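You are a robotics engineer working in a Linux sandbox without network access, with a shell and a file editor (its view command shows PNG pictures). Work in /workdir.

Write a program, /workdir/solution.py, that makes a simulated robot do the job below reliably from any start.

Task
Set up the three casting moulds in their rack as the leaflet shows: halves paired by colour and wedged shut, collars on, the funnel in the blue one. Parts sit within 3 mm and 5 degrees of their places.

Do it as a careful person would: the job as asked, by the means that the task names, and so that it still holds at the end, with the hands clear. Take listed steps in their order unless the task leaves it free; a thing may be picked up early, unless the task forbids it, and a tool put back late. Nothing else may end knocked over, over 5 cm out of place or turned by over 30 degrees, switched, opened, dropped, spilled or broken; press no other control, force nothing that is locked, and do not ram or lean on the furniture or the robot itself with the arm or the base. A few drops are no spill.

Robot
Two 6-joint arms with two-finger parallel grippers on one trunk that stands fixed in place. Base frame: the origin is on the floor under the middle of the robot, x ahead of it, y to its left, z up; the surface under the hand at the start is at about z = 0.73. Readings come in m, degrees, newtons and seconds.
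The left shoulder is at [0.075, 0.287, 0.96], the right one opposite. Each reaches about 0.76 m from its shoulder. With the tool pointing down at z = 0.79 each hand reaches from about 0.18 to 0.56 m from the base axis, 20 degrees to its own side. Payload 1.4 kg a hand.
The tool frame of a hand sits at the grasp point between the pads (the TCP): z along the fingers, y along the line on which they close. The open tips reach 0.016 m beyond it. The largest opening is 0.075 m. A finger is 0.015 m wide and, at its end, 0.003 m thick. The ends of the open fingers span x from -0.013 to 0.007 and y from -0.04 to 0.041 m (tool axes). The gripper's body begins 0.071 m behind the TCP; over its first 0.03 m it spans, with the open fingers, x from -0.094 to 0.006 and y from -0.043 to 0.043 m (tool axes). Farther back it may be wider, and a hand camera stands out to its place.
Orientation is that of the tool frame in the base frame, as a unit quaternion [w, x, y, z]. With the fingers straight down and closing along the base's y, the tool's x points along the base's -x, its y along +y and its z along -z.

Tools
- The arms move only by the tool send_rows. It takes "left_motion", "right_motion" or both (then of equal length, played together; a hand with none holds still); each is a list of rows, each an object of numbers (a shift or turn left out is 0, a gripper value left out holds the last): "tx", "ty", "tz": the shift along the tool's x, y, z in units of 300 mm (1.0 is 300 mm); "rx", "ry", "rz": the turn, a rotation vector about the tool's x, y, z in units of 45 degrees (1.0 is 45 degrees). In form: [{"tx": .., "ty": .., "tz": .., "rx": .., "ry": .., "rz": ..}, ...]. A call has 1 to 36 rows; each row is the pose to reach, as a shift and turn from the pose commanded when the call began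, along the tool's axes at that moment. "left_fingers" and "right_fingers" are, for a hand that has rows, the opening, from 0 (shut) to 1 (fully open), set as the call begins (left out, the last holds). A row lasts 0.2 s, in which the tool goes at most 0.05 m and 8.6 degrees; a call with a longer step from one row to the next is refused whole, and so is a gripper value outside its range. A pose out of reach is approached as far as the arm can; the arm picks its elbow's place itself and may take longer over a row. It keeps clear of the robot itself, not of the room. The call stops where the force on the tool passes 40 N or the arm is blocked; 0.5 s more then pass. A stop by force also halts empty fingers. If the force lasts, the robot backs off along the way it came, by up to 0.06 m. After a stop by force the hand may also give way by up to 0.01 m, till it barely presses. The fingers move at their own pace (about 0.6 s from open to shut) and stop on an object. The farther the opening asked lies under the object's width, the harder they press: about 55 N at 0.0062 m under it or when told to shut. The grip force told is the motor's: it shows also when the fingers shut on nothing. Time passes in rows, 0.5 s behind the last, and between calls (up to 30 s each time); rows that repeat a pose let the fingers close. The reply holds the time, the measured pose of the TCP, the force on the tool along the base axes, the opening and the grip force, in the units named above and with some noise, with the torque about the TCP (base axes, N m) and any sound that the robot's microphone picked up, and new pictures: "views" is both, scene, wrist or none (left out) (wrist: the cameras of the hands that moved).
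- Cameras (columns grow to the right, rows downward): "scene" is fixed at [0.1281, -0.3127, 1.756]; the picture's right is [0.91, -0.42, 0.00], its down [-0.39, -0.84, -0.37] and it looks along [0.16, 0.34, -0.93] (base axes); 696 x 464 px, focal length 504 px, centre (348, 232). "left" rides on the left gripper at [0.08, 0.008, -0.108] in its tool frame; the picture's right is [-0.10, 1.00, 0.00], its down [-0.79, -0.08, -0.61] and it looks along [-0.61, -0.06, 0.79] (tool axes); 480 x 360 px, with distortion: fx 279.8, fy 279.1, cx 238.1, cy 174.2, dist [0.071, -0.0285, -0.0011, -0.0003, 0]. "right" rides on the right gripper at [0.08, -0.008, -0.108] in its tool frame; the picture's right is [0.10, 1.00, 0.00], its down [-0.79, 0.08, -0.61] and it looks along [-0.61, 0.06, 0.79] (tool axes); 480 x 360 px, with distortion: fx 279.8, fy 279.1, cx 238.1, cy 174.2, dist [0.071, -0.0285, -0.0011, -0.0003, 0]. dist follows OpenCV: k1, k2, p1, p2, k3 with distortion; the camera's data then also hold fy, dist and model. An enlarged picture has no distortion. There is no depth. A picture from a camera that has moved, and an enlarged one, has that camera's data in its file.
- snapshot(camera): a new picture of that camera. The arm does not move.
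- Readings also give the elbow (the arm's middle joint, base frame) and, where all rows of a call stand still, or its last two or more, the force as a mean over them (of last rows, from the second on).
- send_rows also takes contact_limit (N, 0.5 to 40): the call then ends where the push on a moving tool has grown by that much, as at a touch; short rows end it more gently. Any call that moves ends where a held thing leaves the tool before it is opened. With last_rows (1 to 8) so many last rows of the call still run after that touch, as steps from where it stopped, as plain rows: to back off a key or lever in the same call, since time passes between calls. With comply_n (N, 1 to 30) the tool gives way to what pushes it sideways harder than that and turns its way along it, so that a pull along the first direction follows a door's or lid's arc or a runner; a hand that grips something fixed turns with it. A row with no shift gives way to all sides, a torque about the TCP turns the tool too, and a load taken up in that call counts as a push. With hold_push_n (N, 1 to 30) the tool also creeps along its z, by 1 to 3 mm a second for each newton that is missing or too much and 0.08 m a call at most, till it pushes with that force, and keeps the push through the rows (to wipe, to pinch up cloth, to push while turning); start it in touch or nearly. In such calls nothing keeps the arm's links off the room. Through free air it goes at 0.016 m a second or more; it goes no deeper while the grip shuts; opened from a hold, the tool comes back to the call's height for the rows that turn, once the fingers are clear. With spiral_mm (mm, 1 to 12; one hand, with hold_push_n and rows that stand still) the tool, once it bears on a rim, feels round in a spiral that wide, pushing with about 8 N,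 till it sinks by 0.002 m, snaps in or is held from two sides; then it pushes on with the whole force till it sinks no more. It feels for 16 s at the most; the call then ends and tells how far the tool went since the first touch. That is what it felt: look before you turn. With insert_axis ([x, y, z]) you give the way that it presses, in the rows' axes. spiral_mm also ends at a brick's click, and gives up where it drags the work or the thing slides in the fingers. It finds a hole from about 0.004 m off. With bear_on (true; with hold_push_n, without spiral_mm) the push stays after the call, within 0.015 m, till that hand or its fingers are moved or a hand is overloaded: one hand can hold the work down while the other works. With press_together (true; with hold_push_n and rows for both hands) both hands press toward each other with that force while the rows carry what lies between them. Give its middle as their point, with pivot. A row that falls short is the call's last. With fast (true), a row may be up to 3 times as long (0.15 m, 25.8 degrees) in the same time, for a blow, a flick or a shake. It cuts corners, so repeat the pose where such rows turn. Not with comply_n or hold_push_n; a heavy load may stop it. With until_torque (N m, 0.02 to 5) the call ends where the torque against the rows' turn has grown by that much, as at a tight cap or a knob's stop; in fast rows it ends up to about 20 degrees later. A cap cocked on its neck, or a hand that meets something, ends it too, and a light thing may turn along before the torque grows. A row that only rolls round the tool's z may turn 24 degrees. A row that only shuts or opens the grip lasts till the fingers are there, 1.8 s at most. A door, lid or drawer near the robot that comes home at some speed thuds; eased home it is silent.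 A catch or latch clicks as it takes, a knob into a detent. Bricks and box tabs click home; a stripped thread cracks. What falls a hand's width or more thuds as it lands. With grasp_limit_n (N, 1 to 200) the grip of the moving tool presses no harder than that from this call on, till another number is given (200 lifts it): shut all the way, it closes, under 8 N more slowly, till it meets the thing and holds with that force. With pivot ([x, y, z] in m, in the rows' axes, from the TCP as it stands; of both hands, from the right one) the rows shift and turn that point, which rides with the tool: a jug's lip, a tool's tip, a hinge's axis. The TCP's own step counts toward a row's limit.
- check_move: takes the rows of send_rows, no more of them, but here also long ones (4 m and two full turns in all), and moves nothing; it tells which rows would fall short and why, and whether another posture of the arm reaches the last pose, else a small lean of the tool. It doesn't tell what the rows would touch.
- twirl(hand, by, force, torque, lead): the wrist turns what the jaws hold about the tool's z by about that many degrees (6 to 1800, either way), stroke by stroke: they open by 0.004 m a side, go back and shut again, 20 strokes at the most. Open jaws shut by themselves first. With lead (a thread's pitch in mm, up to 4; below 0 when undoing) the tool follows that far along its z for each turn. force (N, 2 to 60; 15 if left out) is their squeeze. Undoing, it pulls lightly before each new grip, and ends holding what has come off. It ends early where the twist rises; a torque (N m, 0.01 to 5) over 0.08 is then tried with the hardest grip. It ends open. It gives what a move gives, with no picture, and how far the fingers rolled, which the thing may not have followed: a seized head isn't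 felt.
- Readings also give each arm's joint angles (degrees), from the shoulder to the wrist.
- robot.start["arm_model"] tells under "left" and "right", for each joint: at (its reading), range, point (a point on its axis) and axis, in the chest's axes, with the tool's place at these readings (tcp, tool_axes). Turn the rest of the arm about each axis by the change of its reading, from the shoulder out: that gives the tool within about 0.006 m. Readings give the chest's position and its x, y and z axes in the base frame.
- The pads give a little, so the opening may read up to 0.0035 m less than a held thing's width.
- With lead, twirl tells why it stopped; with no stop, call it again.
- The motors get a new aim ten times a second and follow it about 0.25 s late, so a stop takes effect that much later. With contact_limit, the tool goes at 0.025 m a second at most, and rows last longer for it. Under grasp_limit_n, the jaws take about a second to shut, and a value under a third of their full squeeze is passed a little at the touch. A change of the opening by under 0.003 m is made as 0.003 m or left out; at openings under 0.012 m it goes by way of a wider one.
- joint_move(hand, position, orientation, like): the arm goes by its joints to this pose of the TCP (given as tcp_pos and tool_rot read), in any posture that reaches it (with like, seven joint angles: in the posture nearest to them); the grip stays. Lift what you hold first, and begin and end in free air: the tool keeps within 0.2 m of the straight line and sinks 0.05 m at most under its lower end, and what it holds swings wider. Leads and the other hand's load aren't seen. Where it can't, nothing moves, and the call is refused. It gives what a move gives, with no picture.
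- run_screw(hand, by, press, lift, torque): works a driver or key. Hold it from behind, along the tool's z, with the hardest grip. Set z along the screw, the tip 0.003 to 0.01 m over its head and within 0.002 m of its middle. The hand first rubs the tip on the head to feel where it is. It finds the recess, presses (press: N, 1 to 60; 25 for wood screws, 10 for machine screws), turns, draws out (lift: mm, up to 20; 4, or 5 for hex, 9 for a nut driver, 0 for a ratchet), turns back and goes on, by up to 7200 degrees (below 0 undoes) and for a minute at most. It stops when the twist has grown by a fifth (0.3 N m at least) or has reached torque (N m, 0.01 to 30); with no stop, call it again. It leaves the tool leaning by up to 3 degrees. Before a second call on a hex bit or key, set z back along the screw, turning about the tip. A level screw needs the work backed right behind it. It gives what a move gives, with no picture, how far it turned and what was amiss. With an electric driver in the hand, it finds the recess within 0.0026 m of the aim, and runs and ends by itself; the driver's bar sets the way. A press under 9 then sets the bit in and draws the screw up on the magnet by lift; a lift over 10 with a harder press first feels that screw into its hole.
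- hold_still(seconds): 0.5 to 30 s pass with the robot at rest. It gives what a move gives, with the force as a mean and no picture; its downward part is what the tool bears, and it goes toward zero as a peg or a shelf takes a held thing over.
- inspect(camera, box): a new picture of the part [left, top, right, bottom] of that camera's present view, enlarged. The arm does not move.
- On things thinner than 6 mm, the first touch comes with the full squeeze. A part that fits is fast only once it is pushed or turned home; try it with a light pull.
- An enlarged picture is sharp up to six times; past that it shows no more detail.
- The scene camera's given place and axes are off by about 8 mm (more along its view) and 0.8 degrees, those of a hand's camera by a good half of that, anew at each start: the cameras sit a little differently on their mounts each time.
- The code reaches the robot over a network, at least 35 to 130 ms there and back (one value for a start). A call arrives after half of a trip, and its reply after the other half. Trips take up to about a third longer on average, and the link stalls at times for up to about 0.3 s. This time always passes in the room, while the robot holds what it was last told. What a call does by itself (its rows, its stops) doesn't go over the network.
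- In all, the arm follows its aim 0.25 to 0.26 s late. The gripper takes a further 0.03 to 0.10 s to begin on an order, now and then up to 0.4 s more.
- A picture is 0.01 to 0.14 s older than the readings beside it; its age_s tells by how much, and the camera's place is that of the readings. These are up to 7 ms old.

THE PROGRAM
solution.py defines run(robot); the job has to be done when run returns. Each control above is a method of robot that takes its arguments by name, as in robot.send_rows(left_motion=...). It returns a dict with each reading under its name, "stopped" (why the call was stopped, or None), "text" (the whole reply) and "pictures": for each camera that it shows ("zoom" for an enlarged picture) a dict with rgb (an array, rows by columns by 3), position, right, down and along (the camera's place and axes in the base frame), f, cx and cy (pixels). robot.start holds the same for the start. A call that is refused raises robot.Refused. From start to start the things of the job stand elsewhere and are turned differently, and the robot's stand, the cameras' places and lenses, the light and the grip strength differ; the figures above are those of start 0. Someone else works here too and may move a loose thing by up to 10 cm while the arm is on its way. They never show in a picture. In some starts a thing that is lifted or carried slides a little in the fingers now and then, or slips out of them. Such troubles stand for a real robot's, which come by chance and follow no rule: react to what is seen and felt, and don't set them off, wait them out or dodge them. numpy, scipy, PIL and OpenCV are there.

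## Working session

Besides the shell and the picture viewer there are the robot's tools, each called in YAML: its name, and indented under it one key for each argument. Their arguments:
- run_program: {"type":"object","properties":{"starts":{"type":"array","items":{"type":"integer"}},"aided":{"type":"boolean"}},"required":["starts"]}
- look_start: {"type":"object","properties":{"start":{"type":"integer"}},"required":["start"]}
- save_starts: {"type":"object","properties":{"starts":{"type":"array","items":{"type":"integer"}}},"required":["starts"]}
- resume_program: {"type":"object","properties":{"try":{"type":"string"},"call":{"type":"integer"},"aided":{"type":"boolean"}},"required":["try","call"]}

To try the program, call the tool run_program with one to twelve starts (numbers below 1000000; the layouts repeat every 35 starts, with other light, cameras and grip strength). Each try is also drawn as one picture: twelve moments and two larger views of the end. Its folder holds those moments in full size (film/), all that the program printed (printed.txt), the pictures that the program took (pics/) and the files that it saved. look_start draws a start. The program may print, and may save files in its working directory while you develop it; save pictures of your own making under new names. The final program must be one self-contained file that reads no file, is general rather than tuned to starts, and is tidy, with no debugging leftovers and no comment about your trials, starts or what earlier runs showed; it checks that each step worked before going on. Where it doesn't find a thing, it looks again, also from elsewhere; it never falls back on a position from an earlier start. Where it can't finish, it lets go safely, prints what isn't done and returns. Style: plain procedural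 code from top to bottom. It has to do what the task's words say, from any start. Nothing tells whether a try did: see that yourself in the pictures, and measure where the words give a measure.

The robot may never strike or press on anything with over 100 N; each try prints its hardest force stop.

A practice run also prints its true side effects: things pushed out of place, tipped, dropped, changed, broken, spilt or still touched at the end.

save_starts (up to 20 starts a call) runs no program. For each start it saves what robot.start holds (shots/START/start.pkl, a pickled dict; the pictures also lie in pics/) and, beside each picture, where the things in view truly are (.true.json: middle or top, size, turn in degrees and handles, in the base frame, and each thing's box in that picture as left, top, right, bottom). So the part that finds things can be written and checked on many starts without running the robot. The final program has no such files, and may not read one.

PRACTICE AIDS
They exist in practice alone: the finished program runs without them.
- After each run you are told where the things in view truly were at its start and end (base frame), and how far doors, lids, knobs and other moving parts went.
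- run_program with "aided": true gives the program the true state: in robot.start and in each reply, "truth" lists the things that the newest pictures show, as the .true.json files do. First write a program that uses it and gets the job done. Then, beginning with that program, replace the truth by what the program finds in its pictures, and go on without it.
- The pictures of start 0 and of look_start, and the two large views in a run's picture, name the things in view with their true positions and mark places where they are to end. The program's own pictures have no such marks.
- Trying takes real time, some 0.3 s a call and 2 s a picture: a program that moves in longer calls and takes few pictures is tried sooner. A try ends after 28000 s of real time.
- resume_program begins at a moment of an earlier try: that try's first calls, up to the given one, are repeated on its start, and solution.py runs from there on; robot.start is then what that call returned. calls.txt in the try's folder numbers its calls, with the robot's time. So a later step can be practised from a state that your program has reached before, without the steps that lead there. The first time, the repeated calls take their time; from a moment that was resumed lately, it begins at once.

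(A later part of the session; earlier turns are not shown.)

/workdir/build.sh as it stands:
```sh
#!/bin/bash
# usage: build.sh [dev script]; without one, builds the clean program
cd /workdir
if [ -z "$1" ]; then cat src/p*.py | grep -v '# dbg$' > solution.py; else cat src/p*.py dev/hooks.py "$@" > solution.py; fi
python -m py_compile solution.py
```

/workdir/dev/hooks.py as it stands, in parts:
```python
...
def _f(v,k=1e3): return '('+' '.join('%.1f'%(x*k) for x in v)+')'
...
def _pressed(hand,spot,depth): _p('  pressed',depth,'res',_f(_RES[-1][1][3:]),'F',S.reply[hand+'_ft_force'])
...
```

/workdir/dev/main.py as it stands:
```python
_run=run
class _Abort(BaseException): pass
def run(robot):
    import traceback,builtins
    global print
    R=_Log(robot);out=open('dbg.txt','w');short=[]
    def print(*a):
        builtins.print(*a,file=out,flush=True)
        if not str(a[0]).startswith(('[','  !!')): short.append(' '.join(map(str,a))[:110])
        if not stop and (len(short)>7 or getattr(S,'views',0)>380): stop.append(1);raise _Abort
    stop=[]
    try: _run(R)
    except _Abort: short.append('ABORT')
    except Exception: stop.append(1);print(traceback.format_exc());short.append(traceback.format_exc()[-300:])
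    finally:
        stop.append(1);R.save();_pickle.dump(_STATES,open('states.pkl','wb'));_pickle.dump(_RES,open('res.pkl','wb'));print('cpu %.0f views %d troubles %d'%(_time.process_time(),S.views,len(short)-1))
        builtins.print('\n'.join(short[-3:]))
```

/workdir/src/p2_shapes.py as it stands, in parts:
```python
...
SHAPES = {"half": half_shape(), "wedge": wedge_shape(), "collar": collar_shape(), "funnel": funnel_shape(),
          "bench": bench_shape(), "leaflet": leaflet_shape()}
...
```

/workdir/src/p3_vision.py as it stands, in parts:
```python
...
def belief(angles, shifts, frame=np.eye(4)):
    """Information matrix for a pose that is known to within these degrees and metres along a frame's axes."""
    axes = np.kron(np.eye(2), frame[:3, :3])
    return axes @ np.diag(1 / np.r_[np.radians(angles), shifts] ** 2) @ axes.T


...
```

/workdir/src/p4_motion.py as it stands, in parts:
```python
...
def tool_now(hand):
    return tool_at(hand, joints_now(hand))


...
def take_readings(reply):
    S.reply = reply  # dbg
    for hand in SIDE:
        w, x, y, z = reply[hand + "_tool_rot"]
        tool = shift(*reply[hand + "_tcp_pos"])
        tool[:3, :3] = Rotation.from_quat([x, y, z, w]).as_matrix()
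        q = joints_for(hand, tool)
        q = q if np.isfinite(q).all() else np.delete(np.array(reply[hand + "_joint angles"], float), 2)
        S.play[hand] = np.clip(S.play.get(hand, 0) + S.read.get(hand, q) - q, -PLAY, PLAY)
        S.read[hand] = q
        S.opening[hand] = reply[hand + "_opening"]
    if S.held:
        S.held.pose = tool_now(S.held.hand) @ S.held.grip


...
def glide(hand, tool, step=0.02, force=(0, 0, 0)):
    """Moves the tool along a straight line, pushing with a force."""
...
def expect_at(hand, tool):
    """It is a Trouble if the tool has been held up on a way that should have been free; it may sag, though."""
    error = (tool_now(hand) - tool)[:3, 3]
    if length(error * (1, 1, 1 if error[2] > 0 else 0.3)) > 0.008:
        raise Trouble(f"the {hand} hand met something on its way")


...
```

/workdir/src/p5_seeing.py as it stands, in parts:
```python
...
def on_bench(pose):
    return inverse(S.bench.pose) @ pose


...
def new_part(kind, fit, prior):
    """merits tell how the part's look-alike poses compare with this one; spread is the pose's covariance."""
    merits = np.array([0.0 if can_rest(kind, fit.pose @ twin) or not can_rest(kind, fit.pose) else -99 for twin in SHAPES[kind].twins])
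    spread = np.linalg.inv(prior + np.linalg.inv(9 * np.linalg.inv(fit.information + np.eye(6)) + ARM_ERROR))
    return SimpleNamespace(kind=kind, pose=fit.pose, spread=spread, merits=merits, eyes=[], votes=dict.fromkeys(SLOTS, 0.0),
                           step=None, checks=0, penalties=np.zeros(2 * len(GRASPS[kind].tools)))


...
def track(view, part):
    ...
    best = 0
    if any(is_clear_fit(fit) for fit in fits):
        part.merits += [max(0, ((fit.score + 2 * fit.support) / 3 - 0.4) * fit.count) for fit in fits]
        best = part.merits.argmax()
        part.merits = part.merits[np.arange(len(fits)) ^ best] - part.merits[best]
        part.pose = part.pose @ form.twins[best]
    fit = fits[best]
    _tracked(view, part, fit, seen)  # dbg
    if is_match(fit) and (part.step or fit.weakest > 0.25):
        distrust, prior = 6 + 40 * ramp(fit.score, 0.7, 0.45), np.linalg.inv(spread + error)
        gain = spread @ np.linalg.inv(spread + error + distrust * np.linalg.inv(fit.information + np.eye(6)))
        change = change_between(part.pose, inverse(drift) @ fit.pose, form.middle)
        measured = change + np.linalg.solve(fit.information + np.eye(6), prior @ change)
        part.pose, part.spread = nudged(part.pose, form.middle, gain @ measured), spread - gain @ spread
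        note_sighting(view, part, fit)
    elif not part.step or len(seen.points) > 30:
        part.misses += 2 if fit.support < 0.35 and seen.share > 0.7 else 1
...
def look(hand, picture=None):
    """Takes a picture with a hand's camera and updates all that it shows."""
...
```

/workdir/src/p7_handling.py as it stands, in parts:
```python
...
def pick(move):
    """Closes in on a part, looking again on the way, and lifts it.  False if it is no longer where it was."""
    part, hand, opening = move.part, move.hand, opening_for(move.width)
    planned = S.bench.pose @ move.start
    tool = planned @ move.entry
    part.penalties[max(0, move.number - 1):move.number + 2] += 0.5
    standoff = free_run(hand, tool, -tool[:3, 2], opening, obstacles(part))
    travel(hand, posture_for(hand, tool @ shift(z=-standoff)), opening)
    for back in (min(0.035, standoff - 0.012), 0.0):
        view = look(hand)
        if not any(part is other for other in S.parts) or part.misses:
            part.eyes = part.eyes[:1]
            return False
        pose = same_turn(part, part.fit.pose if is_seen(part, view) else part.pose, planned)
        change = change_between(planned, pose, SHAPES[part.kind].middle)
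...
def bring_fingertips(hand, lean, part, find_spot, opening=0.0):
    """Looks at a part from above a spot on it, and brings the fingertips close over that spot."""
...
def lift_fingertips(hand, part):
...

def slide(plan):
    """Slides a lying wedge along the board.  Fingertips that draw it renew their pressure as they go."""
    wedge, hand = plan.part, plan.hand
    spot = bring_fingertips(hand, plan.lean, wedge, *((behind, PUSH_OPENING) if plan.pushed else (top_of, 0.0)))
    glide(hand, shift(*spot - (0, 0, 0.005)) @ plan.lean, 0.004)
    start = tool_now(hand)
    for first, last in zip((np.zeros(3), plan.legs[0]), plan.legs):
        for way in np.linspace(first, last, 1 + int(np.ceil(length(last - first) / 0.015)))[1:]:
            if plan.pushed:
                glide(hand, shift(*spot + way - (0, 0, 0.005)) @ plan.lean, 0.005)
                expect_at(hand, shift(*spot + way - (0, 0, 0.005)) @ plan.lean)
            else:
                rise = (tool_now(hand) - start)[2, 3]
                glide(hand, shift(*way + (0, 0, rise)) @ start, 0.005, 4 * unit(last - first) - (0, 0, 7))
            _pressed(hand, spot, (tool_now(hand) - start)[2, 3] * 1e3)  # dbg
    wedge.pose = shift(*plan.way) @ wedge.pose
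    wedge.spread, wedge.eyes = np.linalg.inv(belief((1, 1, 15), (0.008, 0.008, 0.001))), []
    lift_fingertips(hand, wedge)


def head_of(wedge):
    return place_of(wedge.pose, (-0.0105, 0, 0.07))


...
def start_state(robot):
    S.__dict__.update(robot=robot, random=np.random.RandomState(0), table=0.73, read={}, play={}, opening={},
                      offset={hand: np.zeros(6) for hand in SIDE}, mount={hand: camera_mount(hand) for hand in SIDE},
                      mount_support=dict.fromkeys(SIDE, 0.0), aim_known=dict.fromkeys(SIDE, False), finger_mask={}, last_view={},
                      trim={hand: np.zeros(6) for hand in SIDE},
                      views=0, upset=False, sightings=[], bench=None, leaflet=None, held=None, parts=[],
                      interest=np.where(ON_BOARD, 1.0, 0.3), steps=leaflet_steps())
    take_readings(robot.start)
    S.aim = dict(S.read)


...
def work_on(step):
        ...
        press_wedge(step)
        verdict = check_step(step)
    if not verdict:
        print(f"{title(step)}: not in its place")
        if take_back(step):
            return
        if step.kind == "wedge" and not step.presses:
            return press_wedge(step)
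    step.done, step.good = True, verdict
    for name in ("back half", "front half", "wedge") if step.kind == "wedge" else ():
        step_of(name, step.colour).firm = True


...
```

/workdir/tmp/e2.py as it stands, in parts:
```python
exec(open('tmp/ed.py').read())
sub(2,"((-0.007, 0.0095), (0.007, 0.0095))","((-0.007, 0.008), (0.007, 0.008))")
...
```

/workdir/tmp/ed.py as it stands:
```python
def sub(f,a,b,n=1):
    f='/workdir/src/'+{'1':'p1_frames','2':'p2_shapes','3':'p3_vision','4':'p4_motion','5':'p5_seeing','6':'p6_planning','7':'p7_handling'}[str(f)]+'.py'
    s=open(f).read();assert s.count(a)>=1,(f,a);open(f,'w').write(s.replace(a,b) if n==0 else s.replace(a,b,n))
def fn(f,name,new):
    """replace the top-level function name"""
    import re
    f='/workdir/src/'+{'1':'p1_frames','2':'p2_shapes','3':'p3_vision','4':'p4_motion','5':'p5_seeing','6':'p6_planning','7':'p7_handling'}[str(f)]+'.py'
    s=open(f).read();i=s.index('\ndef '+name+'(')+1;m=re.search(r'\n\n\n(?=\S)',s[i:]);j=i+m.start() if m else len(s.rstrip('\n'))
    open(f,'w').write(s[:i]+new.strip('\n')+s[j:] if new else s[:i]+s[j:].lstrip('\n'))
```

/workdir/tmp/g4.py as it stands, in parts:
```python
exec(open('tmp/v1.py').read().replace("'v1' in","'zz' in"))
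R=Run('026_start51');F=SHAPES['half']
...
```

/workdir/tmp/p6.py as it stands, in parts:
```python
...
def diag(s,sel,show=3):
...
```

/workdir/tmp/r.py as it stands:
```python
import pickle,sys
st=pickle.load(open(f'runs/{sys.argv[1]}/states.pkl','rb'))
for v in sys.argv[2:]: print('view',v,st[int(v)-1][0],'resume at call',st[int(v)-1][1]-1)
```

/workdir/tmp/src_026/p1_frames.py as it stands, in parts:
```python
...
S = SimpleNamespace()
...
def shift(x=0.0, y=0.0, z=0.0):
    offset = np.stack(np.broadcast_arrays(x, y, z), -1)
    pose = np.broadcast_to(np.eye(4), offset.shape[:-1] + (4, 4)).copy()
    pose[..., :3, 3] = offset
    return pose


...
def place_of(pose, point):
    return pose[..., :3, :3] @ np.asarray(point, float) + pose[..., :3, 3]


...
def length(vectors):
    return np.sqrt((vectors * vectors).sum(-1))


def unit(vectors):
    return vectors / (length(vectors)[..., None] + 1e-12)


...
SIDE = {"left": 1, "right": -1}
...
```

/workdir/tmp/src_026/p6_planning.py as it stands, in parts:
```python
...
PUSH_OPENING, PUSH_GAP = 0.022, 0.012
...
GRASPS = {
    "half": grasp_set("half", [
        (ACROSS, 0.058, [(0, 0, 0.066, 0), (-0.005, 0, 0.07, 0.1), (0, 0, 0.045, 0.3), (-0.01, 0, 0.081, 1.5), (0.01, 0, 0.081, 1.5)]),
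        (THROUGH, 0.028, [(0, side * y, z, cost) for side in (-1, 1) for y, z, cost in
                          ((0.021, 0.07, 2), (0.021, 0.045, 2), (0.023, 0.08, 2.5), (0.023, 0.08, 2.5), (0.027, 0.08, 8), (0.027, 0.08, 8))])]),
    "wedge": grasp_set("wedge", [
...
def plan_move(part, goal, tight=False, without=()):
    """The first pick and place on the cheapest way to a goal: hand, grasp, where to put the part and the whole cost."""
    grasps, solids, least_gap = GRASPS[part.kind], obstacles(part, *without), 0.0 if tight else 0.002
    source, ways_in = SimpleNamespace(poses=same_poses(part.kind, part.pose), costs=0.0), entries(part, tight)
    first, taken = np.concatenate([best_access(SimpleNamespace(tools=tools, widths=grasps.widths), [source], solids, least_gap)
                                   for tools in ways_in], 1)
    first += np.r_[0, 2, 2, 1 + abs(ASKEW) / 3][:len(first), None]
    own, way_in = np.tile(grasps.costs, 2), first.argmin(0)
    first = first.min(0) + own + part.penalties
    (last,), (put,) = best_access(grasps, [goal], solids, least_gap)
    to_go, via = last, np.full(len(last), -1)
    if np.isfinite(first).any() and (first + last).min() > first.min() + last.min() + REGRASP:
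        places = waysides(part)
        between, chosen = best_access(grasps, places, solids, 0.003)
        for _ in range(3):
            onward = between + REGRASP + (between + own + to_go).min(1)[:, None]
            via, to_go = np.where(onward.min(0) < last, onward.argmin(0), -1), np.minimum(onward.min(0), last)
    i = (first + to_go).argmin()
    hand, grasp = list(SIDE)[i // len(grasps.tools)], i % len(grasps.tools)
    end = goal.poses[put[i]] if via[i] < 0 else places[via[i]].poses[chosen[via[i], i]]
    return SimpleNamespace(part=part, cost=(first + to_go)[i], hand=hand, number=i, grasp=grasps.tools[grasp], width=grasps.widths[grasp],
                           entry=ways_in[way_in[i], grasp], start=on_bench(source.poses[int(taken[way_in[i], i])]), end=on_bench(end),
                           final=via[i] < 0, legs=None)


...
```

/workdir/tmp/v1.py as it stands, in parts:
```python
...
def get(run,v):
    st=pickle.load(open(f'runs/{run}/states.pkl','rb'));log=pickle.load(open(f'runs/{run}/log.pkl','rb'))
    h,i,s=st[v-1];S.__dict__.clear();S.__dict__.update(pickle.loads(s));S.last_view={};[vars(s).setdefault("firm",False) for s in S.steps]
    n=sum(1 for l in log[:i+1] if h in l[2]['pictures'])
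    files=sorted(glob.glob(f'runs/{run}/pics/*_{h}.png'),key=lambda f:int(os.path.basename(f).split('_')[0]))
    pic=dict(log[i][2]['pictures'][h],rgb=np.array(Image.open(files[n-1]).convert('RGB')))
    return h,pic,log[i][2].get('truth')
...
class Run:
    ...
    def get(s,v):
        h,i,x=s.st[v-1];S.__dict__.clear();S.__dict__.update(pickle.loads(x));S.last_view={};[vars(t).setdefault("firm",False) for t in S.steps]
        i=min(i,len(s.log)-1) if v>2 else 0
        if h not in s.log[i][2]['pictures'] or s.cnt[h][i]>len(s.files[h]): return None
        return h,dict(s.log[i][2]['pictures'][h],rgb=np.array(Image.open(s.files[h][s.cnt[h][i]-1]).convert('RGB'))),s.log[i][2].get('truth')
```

View /workdir/tmp/a.png

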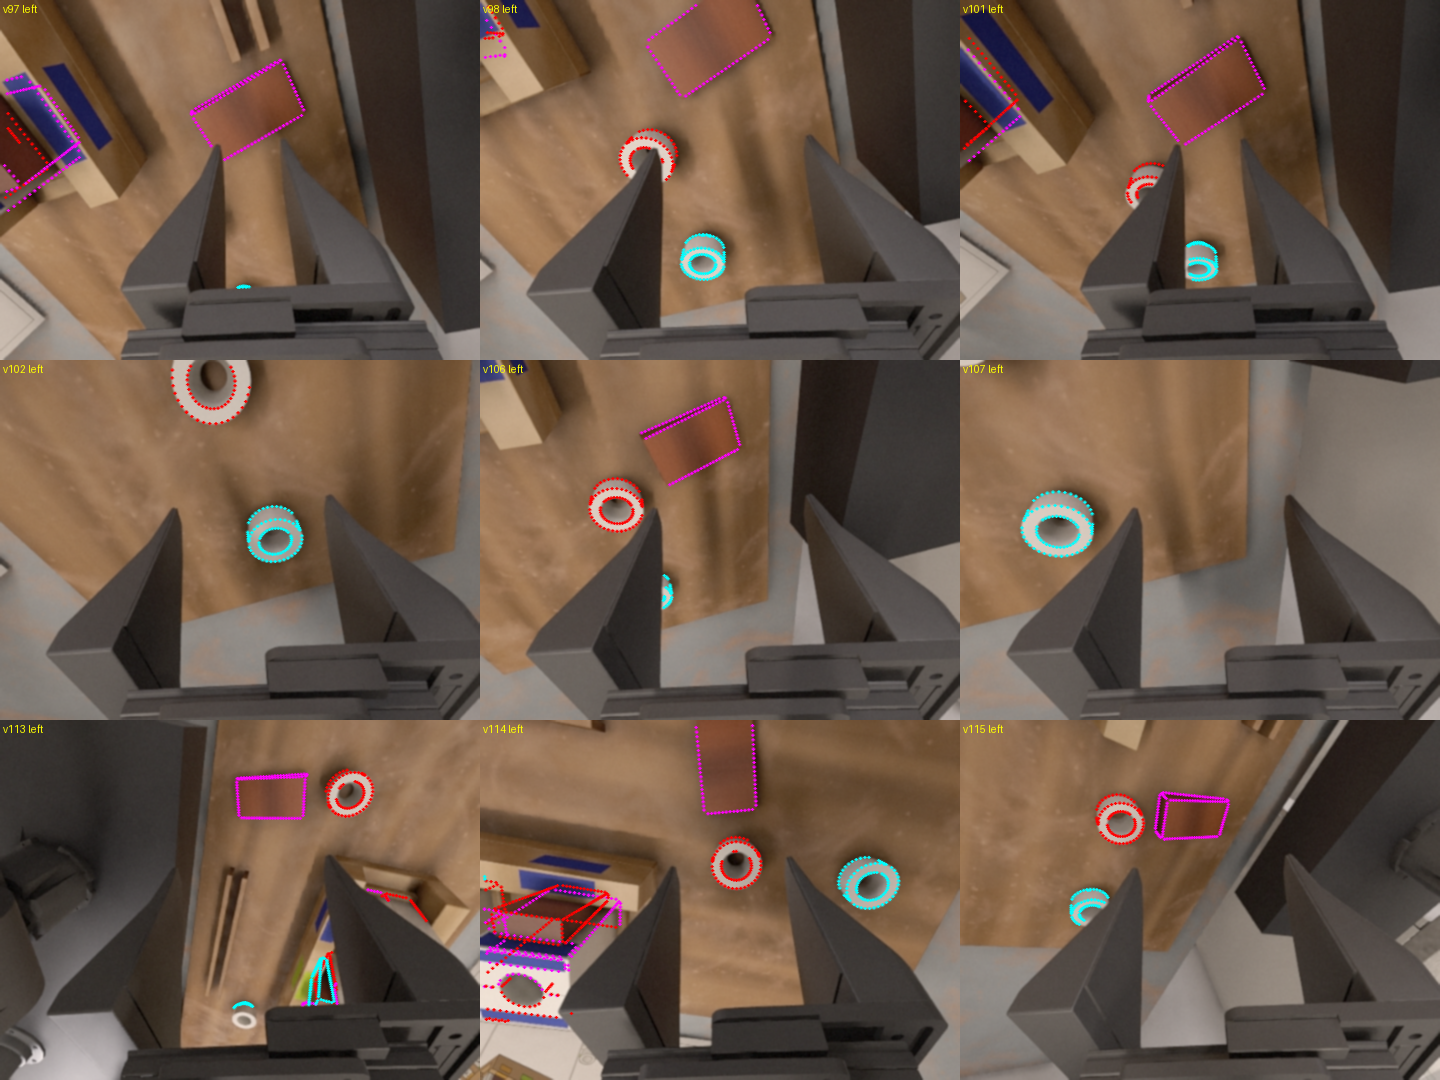

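```bash
cd /workdir && grep -h -A14 "DRAG" runs/027_start95/dbg.txt runs/027_start104/dbg.txt | cut -c1-150 | head -70; python - <<'E'
exec(open('tmp/v1.py').read().replace("'v1' in","'zz' in"))
R=Run('027_start86')
def _tracked(view,part,fit,seen):
    if part.kind=='wedge' and not part.step: print('  tracked',part.merits,'seen',len(seen.points),seen.share,'fit',fit.score,fit.support,fit.weakest,fit.count,fit.count and _f(place_of(on_bench(fit.pose),SHAPES['wedge'].middle)),np.sqrt(np.diag(part.spread)))
for v in (113,114,117):
    g=R.get(v);print(v);view=look(g[0],g[1]);
    print([ (p.kind,p.misses,p.seen_in) for p in S.parts if not p.step])
E
```

```text
[288 v93] wedge DRAG cost  left (30.0 -30.0 0.0) (0.0 -100.0 0.0)
[295 v94]   pressed 0.45550523874615667 res (-4.6 7.0 0.5) F [-2.8, 4.5, 5.1]
[296 v94]   pressed 0.3573185512202315 res (-4.0 7.5 -0.1) F [-5.2, 4.9, 4.0]
[297 v94]   pressed 0.521133205762081 res (-4.7 8.7 0.2) F [-3.7, 4.4, 2.2]
[298 v94]   pressed 0.5488137102406254 res (-4.6 8.4 0.0) F [-0.3, 5.0, 3.9]
[299 v94]   pressed 0.6159572280901582 res (-3.2 10.4 0.1) F [-0.6, 5.9, 5.7]
[300 v94]   pressed 1.1150387338122458 res (-2.5 9.9 0.5) F [-0.8, 4.4, 4.1]
[301 v94]   pressed 1.095603987767091 res (-2.3 11.3 -0.0) F [-0.2, 6.0, 4.2]
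[302 v94]   pressed 1.2630324775478874 res (-2.2 13.6 0.2) F [-0.9, 5.4, 5.5]
[303 v94]   pressed 1.5170510169439932 res (-1.7 12.8 0.3) F [0.2, 4.6, 5.0]
[316 v99] wedge green right VIA (6.5 -67.0 111.9) cost 14.7 from (-128.0 -114.7 7.1) w40 tilt 15>15
[319 v100]   pick 0.035 seen 0.75 (-0.2 3.1 2.2) 0.7deg gap 6.2
[322 v101]   pick 0.0 seen 0.68 (-0.5 4.6 2.5) 0.3deg gap 6.7
[326 v101]   grip 39.3 of 40.0, 27N res (0.2 -0.7 0.5)
[334 v104]   lined 0.3deg (-0.2 -0.6 -0.9) res (-0.2 -0.2 0.5) held 0.82 n65 bench
--
[299 v87] wedge DRAG cost  left (-20.0 20.0 0.0) (-20.0 20.0 0.0)
[306 v88]   pressed -0.15878996545359847 res (3.3 -4.4 -0.2) F [4.0, -1.3, 5.8]
[307 v88]   pressed -0.13084769463045376 res (0.0 -3.9 0.0) F [4.1, -1.1, 4.7]
[314 v90] wedge yellow left VIA (29.8 -123.3 111.9) cost 13.6 from (-111.0 159.0 8.3) w40 tilt 15>15
[316 v91]   pick 0.035 seen 0.82 (0.9 -0.5 1.6) 0.6deg gap 6.8
[319 v92]   pick 0.0 seen 0.92 (0.7 1.1 2.3) 0.4deg gap 7.5
[323 v92]   grip 39.2 of 40.0, 26N res (0.6 0.0 0.6)
[331 v95]   lined 0.6deg (-0.8 -2.3 2.4) res (0.4 1.0 -1.9) held 0.86 n60 bench
[333 v96]   lowered 0.3deg (-1.9 -2.1 -1.3) res (1.2 -0.2 3.7) F [0.5, -0.2, 1.7] held 0.91
[338 v97] wedge yellow left VIA (-155.5 -75.0 0.0) cost 8.0 from (31.4 -122.0 112.4) w40 tilt 82>0
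[340 v98]   pick 0.035 seen 0.85 (0.1 -1.4 -0.4) 0.3deg gap 4.1
[343 v99]   pick 0.0 seen 0.90 (0.1 0.7 -0.4) 0.7deg gap 4.3
[347 v99]   grip 39.4 of 40.0, 26N res (-0.3 1.2 -1.9)
[355 v102]   lined 1.7deg (1.1 -1.3 -0.0) res (-1.0 0.4 -0.3) held 0.79 n84 bench
[359 v103]   lowered 1.9deg (-1.5 -0.3 -3.1) res (2.9 -1.1 6.3) F [0.2, -0.1, 4.2] held 0.84
113
  tracked [  0.     -22.7712] seen 102 1.0 fit 0.8206576755141102 0.8206576755141102 0.7035784869847642 79 (-141.4 201.5 1.9) [0.0084 0.0083 0.0212 0.0015 0.0015 0.0009]
[('collar', 0, 108), ('collar', 0, 113), ('collar', 0, 96), ('funnel', 0, 53), ('wedge', 0, 113)]
114
  tracked [  0.     -16.2856] seen 41 0.6949152542372882 fit 0.8500383865773526 0.8500383865773526 0.0025798747341213165 40 (-142.0 202.4 4.1) [0.0084 0.0083 0.0191 0.0015 0.0015 0.0009]
[('collar', 0, 114), ('collar', 0, 114), ('collar', 0, 96), ('funnel', 0, 53), ('wedge', 0, 114)]
117
  tracked [  0.     -19.5407] seen 41 0.6949152542372882 fit 0.867845376048304 0.867845376048304 0.003841867507404402 41 (-144.0 201.8 4.3) [0.0083 0.0082 0.0159 0.0016 0.0015 0.0009]
[('collar', 0, 117), ('collar', 0, 117), ('collar', 0, 96), ('funnel', 0, 53), ('wedge', 0, 117)]
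```

```bash
cd /workdir && cat > tmp/e3.py <<'E'
exec(open('tmp/ed.py').read())
sub(5,"(part.step or fit.weakest > 0.25):","(part.step or fit.weakest > 0.25 or fit.support > 0.75):")
sub(5,"step=None, checks=0, penalties=np.zeros(2 * len(GRASPS[kind].tools)))","step=None, checks=0)")
sub(6,"own + part.penalties","own + S.penalties[part.kind]")
sub(7,"    part.penalties[max(0, move.number - 1):move.number + 2] += 0.5\n","    S.penalties[part.kind][max(0, move.number - 1):move.number + 2] += 0.8\n")
sub(7,"    step.done, step.good = True, verdict\n","    step.done, step.good = True, verdict\n    S.penalties[step.kind] *= 0\n")
sub(7,"                      trim={hand: np.zeros(6) for hand in SIDE},\n","                      trim={hand: np.zeros(6) for hand in SIDE}, force={},\n                      penalties={kind: np.zeros(2 * len(grasps.tools)) for kind, grasps in GRASPS.items()},\n")
sub(4,'''        S.opening[hand] = reply[hand + "_opening"]
''','''        S.opening[hand], S.force[hand] = reply[hand + "_opening"], reply[hand + "_ft_force"]
''')
fn(7,'slide','''
def slide(plan):
    """Slides a lying wedge along the board.  Fingertips that draw it keep up their pressure, until they slip off."""
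    wedge, hand = plan.part, plan.hand
    spot = bring_fingertips(hand, plan.lean, wedge, *((behind, PUSH_OPENING) if plan.pushed else (top_of, 0.0)))
    touching = shift(*spot - (0, 0, 0.005)) @ plan.lean
    glide(hand, touching, 0.004)
    start, press, ways = tool_now(hand), 10.0, [np.zeros(3)]
    for leg in plan.legs:
        ways += list(np.linspace(ways[-1], leg, 1 + int(np.ceil(length(leg - ways[-1]) / 0.015)))[1:])
    for previous, way in zip(ways, ways[1:]):
        rise = (tool_now(hand) - start)[2, 3]
        if plan.pushed:
            glide(hand, shift(*way) @ touching, 0.005)
            expect_at(hand, shift(*way) @ touching)
        elif rise > -0.004:
            glide(hand, shift(*way + (0, 0, rise)) @ start, 0.005, 5 * unit(way - previous) - (0, 0, press))
            press = np.clip(press + 0.7 * (6 - S.force[hand][2]), 8, 18)
        _pressed(hand, spot, (tool_now(hand) - start)[2, 3] * 1e3)  # dbg
    wedge.pose = shift(*plan.way) @ wedge.pose
    wedge.spread, wedge.eyes = np.linalg.inv(belief((1, 1, 15), (0.008, 0.008, 0.001))), []
    lift_fingertips(hand, wedge)
''')
E
python tmp/e3.py; cat res.sh dev/resume.py; grep -n "" runs/027_start88/dbg.txt | grep -B22 -A30 "not in its place" | cut -c1-170
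```

```text
#!/bin/bash
# usage: res.sh run view : builds a program that carries on from that view's state
cd /workdir
cat > tmp/res_main.py <<F
def _run(robot):
    _restore(robot,'$1',$2);look(_pickle.load(open('/workdir/runs/$1/states.pkl','rb'))[$2-1][0])
    if S.held: free_hands()
    work_through_steps();doubt_steps(np.inf);work_through_steps()
    for hand in SIDE: travel(hand,PARKED)
    print('Not done',[title(s) for s in S.steps if not(s.done and s.good)])
F
./build.sh dev/resume.py dev/main.py tmp/res_main.py; python tmp/r.py $1 $2
def _restore(robot,run,v):
    """state before look v of an earlier try; resume at the call number printed by tmp/r.py"""
    h,i,x=_pickle.load(open(f'/workdir/runs/{run}/states.pkl','rb'))[v-1]
    S.__dict__.update(_pickle.loads(x));S.robot=robot;S.last_view={};S.finger_mask={};S.views=0
    for k,s in enumerate(S.steps): s.layer=min(k//3,4)
    for p in S.parts:
        p.seen_in=-1;vars(p).setdefault('drags',0)
        if len(p.penalties)!=2*len(GRASPS[p.kind].tools): p.penalties=np.zeros(2*len(GRASPS[p.kind].tools))
    for hand in SIDE:
        pic=robot.snapshot(camera=hand)['pictures'][hand];o=S.opening[hand];S.opening[hand]=OPEN;view=hand_view(hand,pic);S.opening[hand]=o
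        S.last_view[hand]=view;S.finger_mask[hand]=outline_mask(view,view.blockers[:-len(TRUNK)],20)
133:[481 v155]   CHECK wedge g (-0.2 -2.5 -1.7) (-1.3 0.0 -0.1) e0.94 u0.51 s0.79 n45 TRUE (0.1 -2.1 -3.0) 1
134:[481 v155] wedge yellow left VIA (-16.1 -77.4 105.0) cost 13.4 from (-142.4 102.9 2.0) w40 tilt 54>54
135:[483 v156]   pick 0.035 seen 0.94 (0.0 -0.9 -0.6) 0.5deg gap 2.0
136:[486 v157]   pick 0.0 seen 0.76 (0.4 -1.0 -0.2) 0.2deg gap 1.8
137:[490 v157]   grip 39.3 of 40.0, 28N res (-1.6 0.3 -1.0)
138:[498 v160]   lined 0.3deg (0.8 0.9 -1.4) res (-1.2 0.0 1.6) held 0.86 n71 NOBENCH
139:[501 v161]   lowered 0.7deg (0.5 0.9 -1.5) res (0.3 -0.2 4.7) F [1.6, -0.7, 2.9] held 0.81
140:[506 v162] wedge yellow right final cost 2.9 from (-15.9 -78.1 107.0) w40 tilt 42>48
141:[509 v163]   pick 0.035 seen 0.72 (-4.0 -1.7 -3.8) 0.9deg gap 6.3
142:[512 v164]   pick 0.0 seen 0.69 (-2.1 -1.3 -2.9) 0.8deg gap 7.0
143:[517 v164]   grip 39.4 of 40.0, 29N res (0.5 0.4 1.0)
144:[525 v167]   lined 0.9deg (-0.8 1.1 -0.6) res (-0.5 0.7 0.6) held 0.87 n46 bench
145:[527 v168]   lined 0.2deg (1.2 1.7 2.5) res (-1.3 -0.6 -2.9) held 0.85 n46 bench
146:[529 v169]   lined 0.2deg (0.0 -0.2 -0.2) res (0.1 0.5 0.0) held 0.88 n46 bench
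147:[533 v170]   lowered 1.3deg (-3.7 -2.6 -6.4) res (3.0 -0.1 6.5) F [0.8, 0.4, 3.8] held 0.85
148:[536 v171]   lined 0.4deg (-0.1 -1.4 -1.1) res (0.2 0.3 1.4) held 0.83 n46 bench
149:[538 v172]   lined 0.4deg (0.3 0.2 -0.2) res (0.5 -0.8 0.4) held 0.83 n46 bench
150:[542 v173]   lowered 0.3deg (-1.0 -1.6 -5.1) res (1.6 0.4 5.9) F [-0.1, -0.1, 3.9] held 0.93
151:[544 v174]   lowered 0.4deg (-2.9 -0.1 -4.4) res (1.4 -0.0 -0.6) F [1.9, 1.4, -1.3] held 0.92
152:[549 v175]   CHECK wedge y (5.4 -0.4 3.1) (-13.9 -0.4 179.5) e29.91 u0.41 s0.99 n58 TRUE (5.0 -0.4 1.0) 9
153:[551 v176]   CHECK wedge y (4.9 -0.5 3.0) (-13.6 -0.8 179.5) e29.91 u0.34 s0.82 n48 TRUE (5.0 -0.4 1.0) 9
154:[553 v177]   CHECK wedge y (5.0 -0.6 3.0) (-13.7 -0.7 179.5) e29.91 u0.32 s0.58 n53 TRUE (5.0 -0.4 1.0) 9
155:wedge of the yellow mould: not in its place
156:[561 v181] wedge yellow right final cost 4.6 from (-29.2 -100.6 25.0) w40 tilt 3>6
157:[563 v182]   pick 0.035 UNSEEN (0.0 -0.0 0.0) 0.0deg gap 6.6
158:[566 v183]   pick 0.0 UNSEEN (-0.0 -0.0 -0.0) 0.0deg gap 6.6
159:[570 v183]   grip 38.9 of 40.0, 27N res (-0.4 0.4 2.0)
160:[578 v186]   lined 0.4deg (0.4 0.5 -0.8) res (-0.2 0.0 0.6) held 0.82 n89 bench
161:[581 v187]   lowered 1.1deg (1.6 0.7 -2.0) res (-0.0 0.0 1.4) F [-0.5, 0.1, 0.6] held 0.78
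162:[586 v188]   CHECK wedge y (-0.3 -0.4 3.4) (0.7 -0.2 0.0) e0.15 u0.75 s0.24 n49 TRUE (-0.6 -1.8 0.0) 1
163:[592 v189]   pressed 4 res (-2.5 -1.2 -1.9) F [4.2, 2.9, 5.2]
164:[593 v189]   pressed 8 res (-2.9 -1.4 0.2) F [-0.5, 0.6, 6.2]
165:[594 v189]   pressed 14 res (-3.3 -1.5 -0.3) F [-0.4, 1.8, 10.8]
166:[595 v189]   pressed 20 res (-3.9 -1.3 -0.7) F [-2.3, 0.8, 15.4]
167:[600 v190]   CHECK wedge y (-0.0 0.1 0.0) (0.0 0.0 0.0) e0.03 u1.14 UNSEEN m0 TRUE (0.1 -2.5 -2.0) 0
168:[602 v191]   CHECK wedge y (0.0 -1.2 -1.9) (0.4 0.1 -0.0) e0.44 u0.91 s0.53 n55 TRUE (0.1 -2.5 -2.0) 0
169:[604 v192]   CHECK wedge y (0.1 -1.6 -2.4) (-0.1 0.0 0.0) e0.55 u0.65 s0.68 n32 TRUE (0.1 -2.5 -2.0) 0
170:[606 v193]   CHECK wedge y (0.0 -1.8 -2.1) (-0.2 0.1 -0.0) e0.62 u0.57 s0.61 n84 TRUE (0.1 -2.5 -2.0) 0
171:[606 v193] collar blue left final cost 3.3 from (-103.3 -182.0 0.6) w39 tilt 54>54
172:[609 v194]   pick 0.035 seen 0.71 (1.2 -3.1 3.1) 0.2deg gap 7.8
173:[615 v196] collar blue left final cost 2.8 from (-149.0 -235.1 2.2) w39 tilt 54>54
174:[617 v197]   pick 0.035 seen 0.74 (0.9 -0.0 0.8) 0.3deg gap 14.7
175:[620 v198]   pick 0.0 seen 0.63 (0.3 0.8 0.9) 0.1deg gap 15.3
176:[625 v198]   grip 37.7 of 39.0, 17N res (-1.0 1.7 -0.6)
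177:[633 v201]   lined 1.1deg (0.6 2.1 -1.7) res (-1.7 -0.3 1.3) held 0.64 n38 bench
178:[635 v202]   lined 1.3deg (-0.1 0.9 -0.3) res (-0.2 -1.1 0.7) held 0.74 n38 bench
179:[637 v203]   lined 1.4deg (-0.6 -1.6 -1.7) res (0.9 1.0 0.5) held 0.64 n38 bench
180:[639 v204]   lined 0.5deg (0.6 0.7 0.3) res (-0.5 -0.4 0.7) held 0.82 n38 bench
181:[641 v205]   lowered 0.4deg (-0.8 0.4 -1.6) res (0.6 -0.2 2.7) F [2.9, 0.1, 1.2] held 0.80
182:[646 v206]   CHECK collar b (0.2 -0.8 -0.5) (-0.1 0.3 -0.0) e0.26 u0.72 s0.76 n94 TRUE (-0.1 -1.7 -0.0) 0
183:[646 v206] collar green right final cost 1.4 from (-17.6 -230.4 2.3) w39 tilt 30>30
184:[649 v207]   pick 0.035 seen 0.80 (-4.8 1.6 -0.6) 0.0deg gap 16.7
185:[653 v208]   pick 0.0 seen 0.82 (-3.1 2.4 -1.8) 0.0deg gap 15.6
```

```bash
cd /workdir && grep -B6 -A45 "stopped short" runs/027_start81/dbg.txt | cut -c1-150 | head -90; echo; grep -B6 -A12 "stopped short" runs/027_start82/dbg.txt | cut -c1-150
```

```text
[128 v42]   CHECK back half y (-0.9 0.0 -0.0) (0.0 -0.0 0.1) e0.22 u0.53 s0.95 n76 TRUE (0.0 1.0 -0.5) 0
[128 v42] front half blue left final cost 1.6 from (-89.6 263.9 0.7) w58 tilt 18>18
[130 v43]   pick 0.035 seen 0.85 (-0.8 -0.6 0.2) 0.2deg gap 30.0
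[133 v44]   pick 0.0 seen 0.85 (0.3 -1.3 0.4) 0.4deg gap 30.0
[137 v44]   grip 57.7 of 58.0, 36N res (-1.0 0.0 -0.0)
  !! 138 stopped in row 7 (left hand): the held thing left the tool; the commanded pose is now the measured one ['stopped in row 7 (left hand): the he
front half of the blue mould: the left arm stopped short (stopped in row 7 (left hand): the held thing left the tool; the commanded pose is now the me
[158 v52] front half blue left VIA (60.0 230.0 0.0) cost 8.5 from (-103.7 284.0 15.1) w58 tilt 30>60
[161 v53]   pick 0.035 seen 0.88 (-1.0 -0.4 1.6) 0.1deg gap 8.5
[164 v54]   pick 0.0 seen 0.82 (-0.3 1.0 1.4) 0.1deg gap 8.3
[168 v54]   grip 57.7 of 58.0, 36N res (-1.5 -1.8 0.4)
[176 v57]   lined 0.3deg (0.3 1.9 4.2) res (-3.1 -0.2 -4.2) held 0.73 n99 bench
[178 v58]   lowered 0.4deg (0.1 0.7 -0.9) res (0.7 0.3 2.9) F [0.9, 1.2, 0.8] held 0.74
[201 v67] front half blue left VIA (-30.0 230.0 0.0) cost 4.0 from (58.5 230.5 -0.8) w58 tilt 0>0
[203 v68]   pick 0.035 seen 0.88 (-1.7 -0.0 1.9) 0.5deg gap 24.4
[206 v69]   pick 0.0 seen 0.85 (-0.6 0.2 2.1) 0.3deg gap 24.6
[210 v69]   grip 57.7 of 58.0, 36N res (-0.4 0.3 1.3)
[218 v72]   lined 0.3deg (2.3 -0.3 -0.1) res (-2.1 0.1 0.2) held 0.80 n117 NOBENCH
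[221 v73]   lowered 0.5deg (1.8 -1.1 -1.4) res (0.5 0.5 4.3) F [-0.5, 0.7, 5.3] held 0.79
[245 v82] front half blue left final cost 1.0 from (-32.9 230.5 0.3) w58 tilt 30>30
[248 v83]   pick 0.035 seen 0.84 (0.6 0.5 0.9) 0.4deg gap 26.8
[251 v84]   pick 0.0 seen 0.81 (0.8 0.6 1.3) 0.4deg gap 26.6
[255 v84]   grip 57.7 of 58.0, 36N res (-0.9 -0.3 0.2)
[263 v87]   lined 2.0deg (5.4 -1.3 2.0) res (-2.9 0.2 -1.3) held 0.82 n118 bench
[265 v88]   lined 0.6deg (3.5 -1.9 0.7) res (-2.8 1.2 -1.0) held 0.83 n118 bench
[267 v89]   lined 0.5deg (1.2 -0.7 -0.1) res (-1.5 1.1 -0.0) held 0.83 n120 bench
[270 v90]   lowered 0.5deg (8.0 -0.7 -1.9) res (-0.7 -0.1 0.2) F [-0.2, 0.3, 2.6] held 0.86
[271 v90]   pushed res (-0.6 -1.1 1.3) F [-3.5, -2.6, 0.7]
[272 v90]   pushed res (-0.8 0.1 2.8) F [-4.8, 0.3, 3.8]
[277 v91]   CHECK front half b (-0.1 -0.4 1.0) (0.4 1.1 -0.2) e0.25 u0.39 s0.82 n135 TRUE (-1.0 0.0 -0.5) 0
[299 v99] front half green left final cost 1.1 from (-30.0 372.4 1.1) w58 tilt 29>30
[301 v100]   pick 0.035 seen 0.73 (-1.4 0.6 0.3) 0.1deg gap 30.0
[304 v101]   pick 0.0 seen 0.79 (-0.7 0.4 0.8) 0.4deg gap 30.0
[308 v101]   grip 57.7 of 58.0, 38N res (-0.9 -1.3 -0.6)
  !! 309 stopped in row 7 (left hand): the held thing left the tool; the commanded pose is now the measured one ['stopped in row 7 (left hand): the he
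front half of the green mould: the left arm stopped short (stopped in row 7 (left hand): the held thing left the tool; the commanded pose is now the m
[317 v104] front half green left VIA (-20.0 -230.0 0.0) cost 6.9 from (-50.0 376.7 14.7) w58 tilt 42>48
[319 v105]   pick 0.035 seen 0.90 (-0.7 0.2 1.9) 0.6deg gap 13.5
[322 v106]   pick 0.0 seen 0.69 (-1.1 1.5 1.8) 0.4deg gap 13.2
[326 v106]   grip 57.7 of 58.0, 34N res (-1.0 -1.2 -1.0)
[335 v109]   lined 0.5deg (3.0 -3.6 1.7) res (-2.5 2.9 -1.6) held 0.57 n93 NOBENCH
[337 v110]   lowered 0.5deg (2.7 -2.7 -1.7) res (0.1 -0.2 4.6) F [-1.7, 3.0, 2.4] held 0.58
[342 v111] front half green right final cost 1.3 from (-21.9 -229.6 0.5) w58 tilt 29>30
[346 v112]   pick 0.035 seen 0.87 (-3.6 2.6 0.1) 1.2deg gap 30.0
[349 v113]   pick 0.0 seen 0.91 (-3.4 3.3 0.5) 1.1deg gap 30.0
[353 v113]   grip 57.7 of 58.0, 37N res (-0.5 -0.3 -0.5)
[361 v116]   lined 1.3deg (1.5 1.6 0.1) res (-0.2 -1.0 0.7) held 0.82 n121 bench
[363 v117]   lined 0.6deg (1.3 -2.4 -1.4) res (-0.8 1.6 1.1) held 0.83 n122 bench
[365 v118]   lined 0.2deg (1.5 0.5 0.7) res (-0.9 -0.2 -0.4) held 0.85 n120 bench
[367 v119]   lowered 0.4deg (6.5 0.7 -2.6) res (0.0 -0.0 1.0) F [0.8, 1.5, -0.4] held 0.82
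[368 v119]   pushed res (-0.3 -0.5 0.8) F [-0.8, 3.1, -1.8]
[369 v119]   pushed res (-0.4 -0.5 1.7) F [-1.4, 2.4, 1.8]
[374 v120]   CHECK front half g (-0.1 -1.0 1.0) (-0.1 1.0 0.3) e0.35 u0.40 s0.78 n137 TRUE (-1.0 -1.0 -0.5) 0
[374 v120] front half yellow right final cost 1.1 from (103.3 -225.7 -0.3) w58 tilt 30>30
[376 v121]   pick 0.035 seen 0.75 (-2.9 -1.9 -0.8) 0.4deg gap 28.2
[379 v122]   pick 0.0 seen 0.85 (-3.3 -1.8 -0.3) 0.7deg gap 27.9
[383 v122]   grip 57.7 of 58.0, 36N res (-1.7 -0.7 -0.7)
[391 v125]   lined 0.9deg (0.7 2.3 0.7) res (-1.3 -1.3 -0.1) held 0.85 n123 bench
[393 v126]   lined 0.6deg (1.0 -0.3 -0.0) res (-0.7 0.2 -0.6) held 0.82 n122 bench
[396 v127]   lowered 0.6deg (7.0 0.5 -1.9) res (-0.7 -0.2 0.3) F [0.2, 1.4, 1.8] held 0.83
[397 v127]   pushed res (0.1 -0.1 0.9) F [-0.7, 2.7, 0.3]
[398 v127]   pushed res (-0.1 -0.4 2.5) F [-3.2, -2.9, 0.8]
[403 v128]   CHECK front half y (-0.1 0.1 1.0) (-0.3 0.8 0.1) e0.25 u0.39 s0.81 n137 TRUE (-0.0 0.0 -0.5) 0
[403 v128] wedge blue left final cost 2.2 from (-154.9 -74.4 0.5) w40 tilt 0>0
[406 v129]   pick 0.035 seen 0.79 (1.9 -2.0 1.1) 1.4deg gap 17.8
[409 v130]   pick 0.0 seen 0.81 (2.7 -2.4 1.5) 1.2deg gap 17.8
[413 v130]   grip 39.4 of 40.0, 29N res (0.2 0.8 -1.4)
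[421 v133]   lined 0.5deg (1.8 -1.0 1.6) res (-1.0 0.5 -1.6) held 0.98 n72 bench
[423 v134]   lined 0.1deg (0.2 0.3 -0.3) res (-0.4 0.2 -0.3) held 0.98 n74 bench
[426 v135]   lowered 1.1deg (-0.5 0.6 0.8) res (0.0 0.1 1.2) F [1.5, -0.3, 0.8] held 0.89
[431 v136]   CHECK wedge b (-0.2 -0.9 2.6) (-0.5 -0.1 0.0) e0.40 u0.74 s0.84 n43 TRUE (-0.5 0.0 1.0) 2
[433 v137]   CHECK wedge b (-0.0 -0.8 2.0) (-0.8 0.0 0.1) e0.35 u0.68 s0.65 n38 TRUE (-0.5 0.0 1.0) 2
[435 v138]   CHECK wedge b (-0.4 -0.9 3.0) (-1.6 -0.1 -0.1) e0.39 u0.36 s0.95 n37 TRUE (-0.5 0.0 1.0) 2
[441 v139]   pressed 4 res (-4.0 -0.2 -0.6) F [-0.1, 0.4, 4.9]
[442 v139]   pressed 8 res (-3.7 -0.5 -0.2) F [-3.2, 2.2, 8.4]
[443 v139]   pressed 14 res (-3.9 -1.0 -0.3) F [2.0, 0.9, 12.3]
[444 v139]   pressed 20 res (-4.2 -1.9 0.1) F [-0.3, 0.7, 15.8]
[449 v140]   CHECK wedge b (-0.4 -2.0 0.1) (-0.5 -0.0 -0.1) e0.73 u0.93 s0.64 n74 TRUE (-0.5 -1.0 -2.0) 0
[451 v141]   CHECK wedge b (-0.4 -1.8 0.0) (-0.4 -0.1 -0.1) e0.67 u0.71 s0.91 n45 TRUE (-0.5 -1.0 -2.0) 0
[453 v142]   CHECK wedge b (-0.3 -1.8 -0.1) (-0.4 -0.0 -0.1) e0.66 u0.50 s0.75 n44 TRUE (-0.5 -1.0 -2.0) 0
[453 v142] wedge green left final cost 2.5 from (-154.0 -0.7 0.9) w40 tilt 0>0

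[293 v89]   CHECK wedge b (-0.6 0.5 -1.0) (0.1 -0.0 -0.0) e0.25 u0.63 s0.74 n60 TRUE (-0.5 1.0 -2.0) 1
[293 v89] wedge green left final cost 2.5 from (-153.9 1.0 1.0) w40 tilt 0>0
[295 v90]   pick 0.035 seen 0.70 (-0.6 -1.6 0.5) 0.3deg gap 16.8
[298 v91]   pick 0.0 seen 0.82 (0.2 -1.6 1.2) 0.1deg gap 17.3
[302 v91]   grip 39.4 of 40.0, 30N res (-0.9 0.9 -0.8)
  !! 303 stopped in row 5 (left hand): the held thing left the tool; the commanded pose is now the measured one ['stopped in row 5 (left hand): the he
wedge of the green mould: the left arm stopped short (stopped in row 5 (left hand): the held thing left the tool; the commanded pose is now the measur
[309 v93] wedge green left final cost 2.5 from (-154.7 3.3 -0.0) w40 tilt 0>0
[311 v94]   pick 0.035 seen 0.56 (1.8 -0.3 0.8) 0.8deg gap 15.4
[314 v95]   pick 0.0 seen 0.86 (2.2 -0.1 2.0) 0.8deg gap 16.6
[318 v95]   grip 39.1 of 40.0, 30N res (-0.7 0.5 -0.2)
[326 v98]   lined 0.5deg (1.1 -0.6 0.6) res (-0.2 -0.1 -0.2) held 0.68 n73 bench
[329 v99]   lowered 0.2deg (-0.3 0.3 -0.2) res (1.2 -0.5 1.0) F [1.7, -0.4, 1.1] held 0.65
[334 v100]   CHECK wedge g (-0.4 -1.3 4.0) (1.7 -0.2 -0.1) e0.58 u1.02 s0.40 n42 TRUE (-0.5 -1.0 2.0) 5
[336 v101]   CHECK wedge g (-0.5 -1.8 3.2) (3.6 -0.1 -0.0) e0.83 u0.69 s0.66 n81 TRUE (-0.5 -1.0 2.0) 5
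[338 v102]   CHECK wedge g (-0.5 -1.8 3.2) (3.6 -0.1 -0.0) e0.83 u0.69 UNSEEN m0 TRUE (-0.5 -1.0 2.0) 5
[340 v103]   CHECK wedge g (-0.5 -1.5 3.2) (4.5 0.0 0.0) e0.74 u0.53 s0.67 n41 TRUE (-0.5 -1.0 2.0) 5
[346 v104]   pressed 4 res (-1.9 1.8 0.3) F [0.4, -0.8, 4.8]
[347 v104]   pressed 8 res (-2.3 2.2 0.3) F [0.7, -0.9, 6.4]
```

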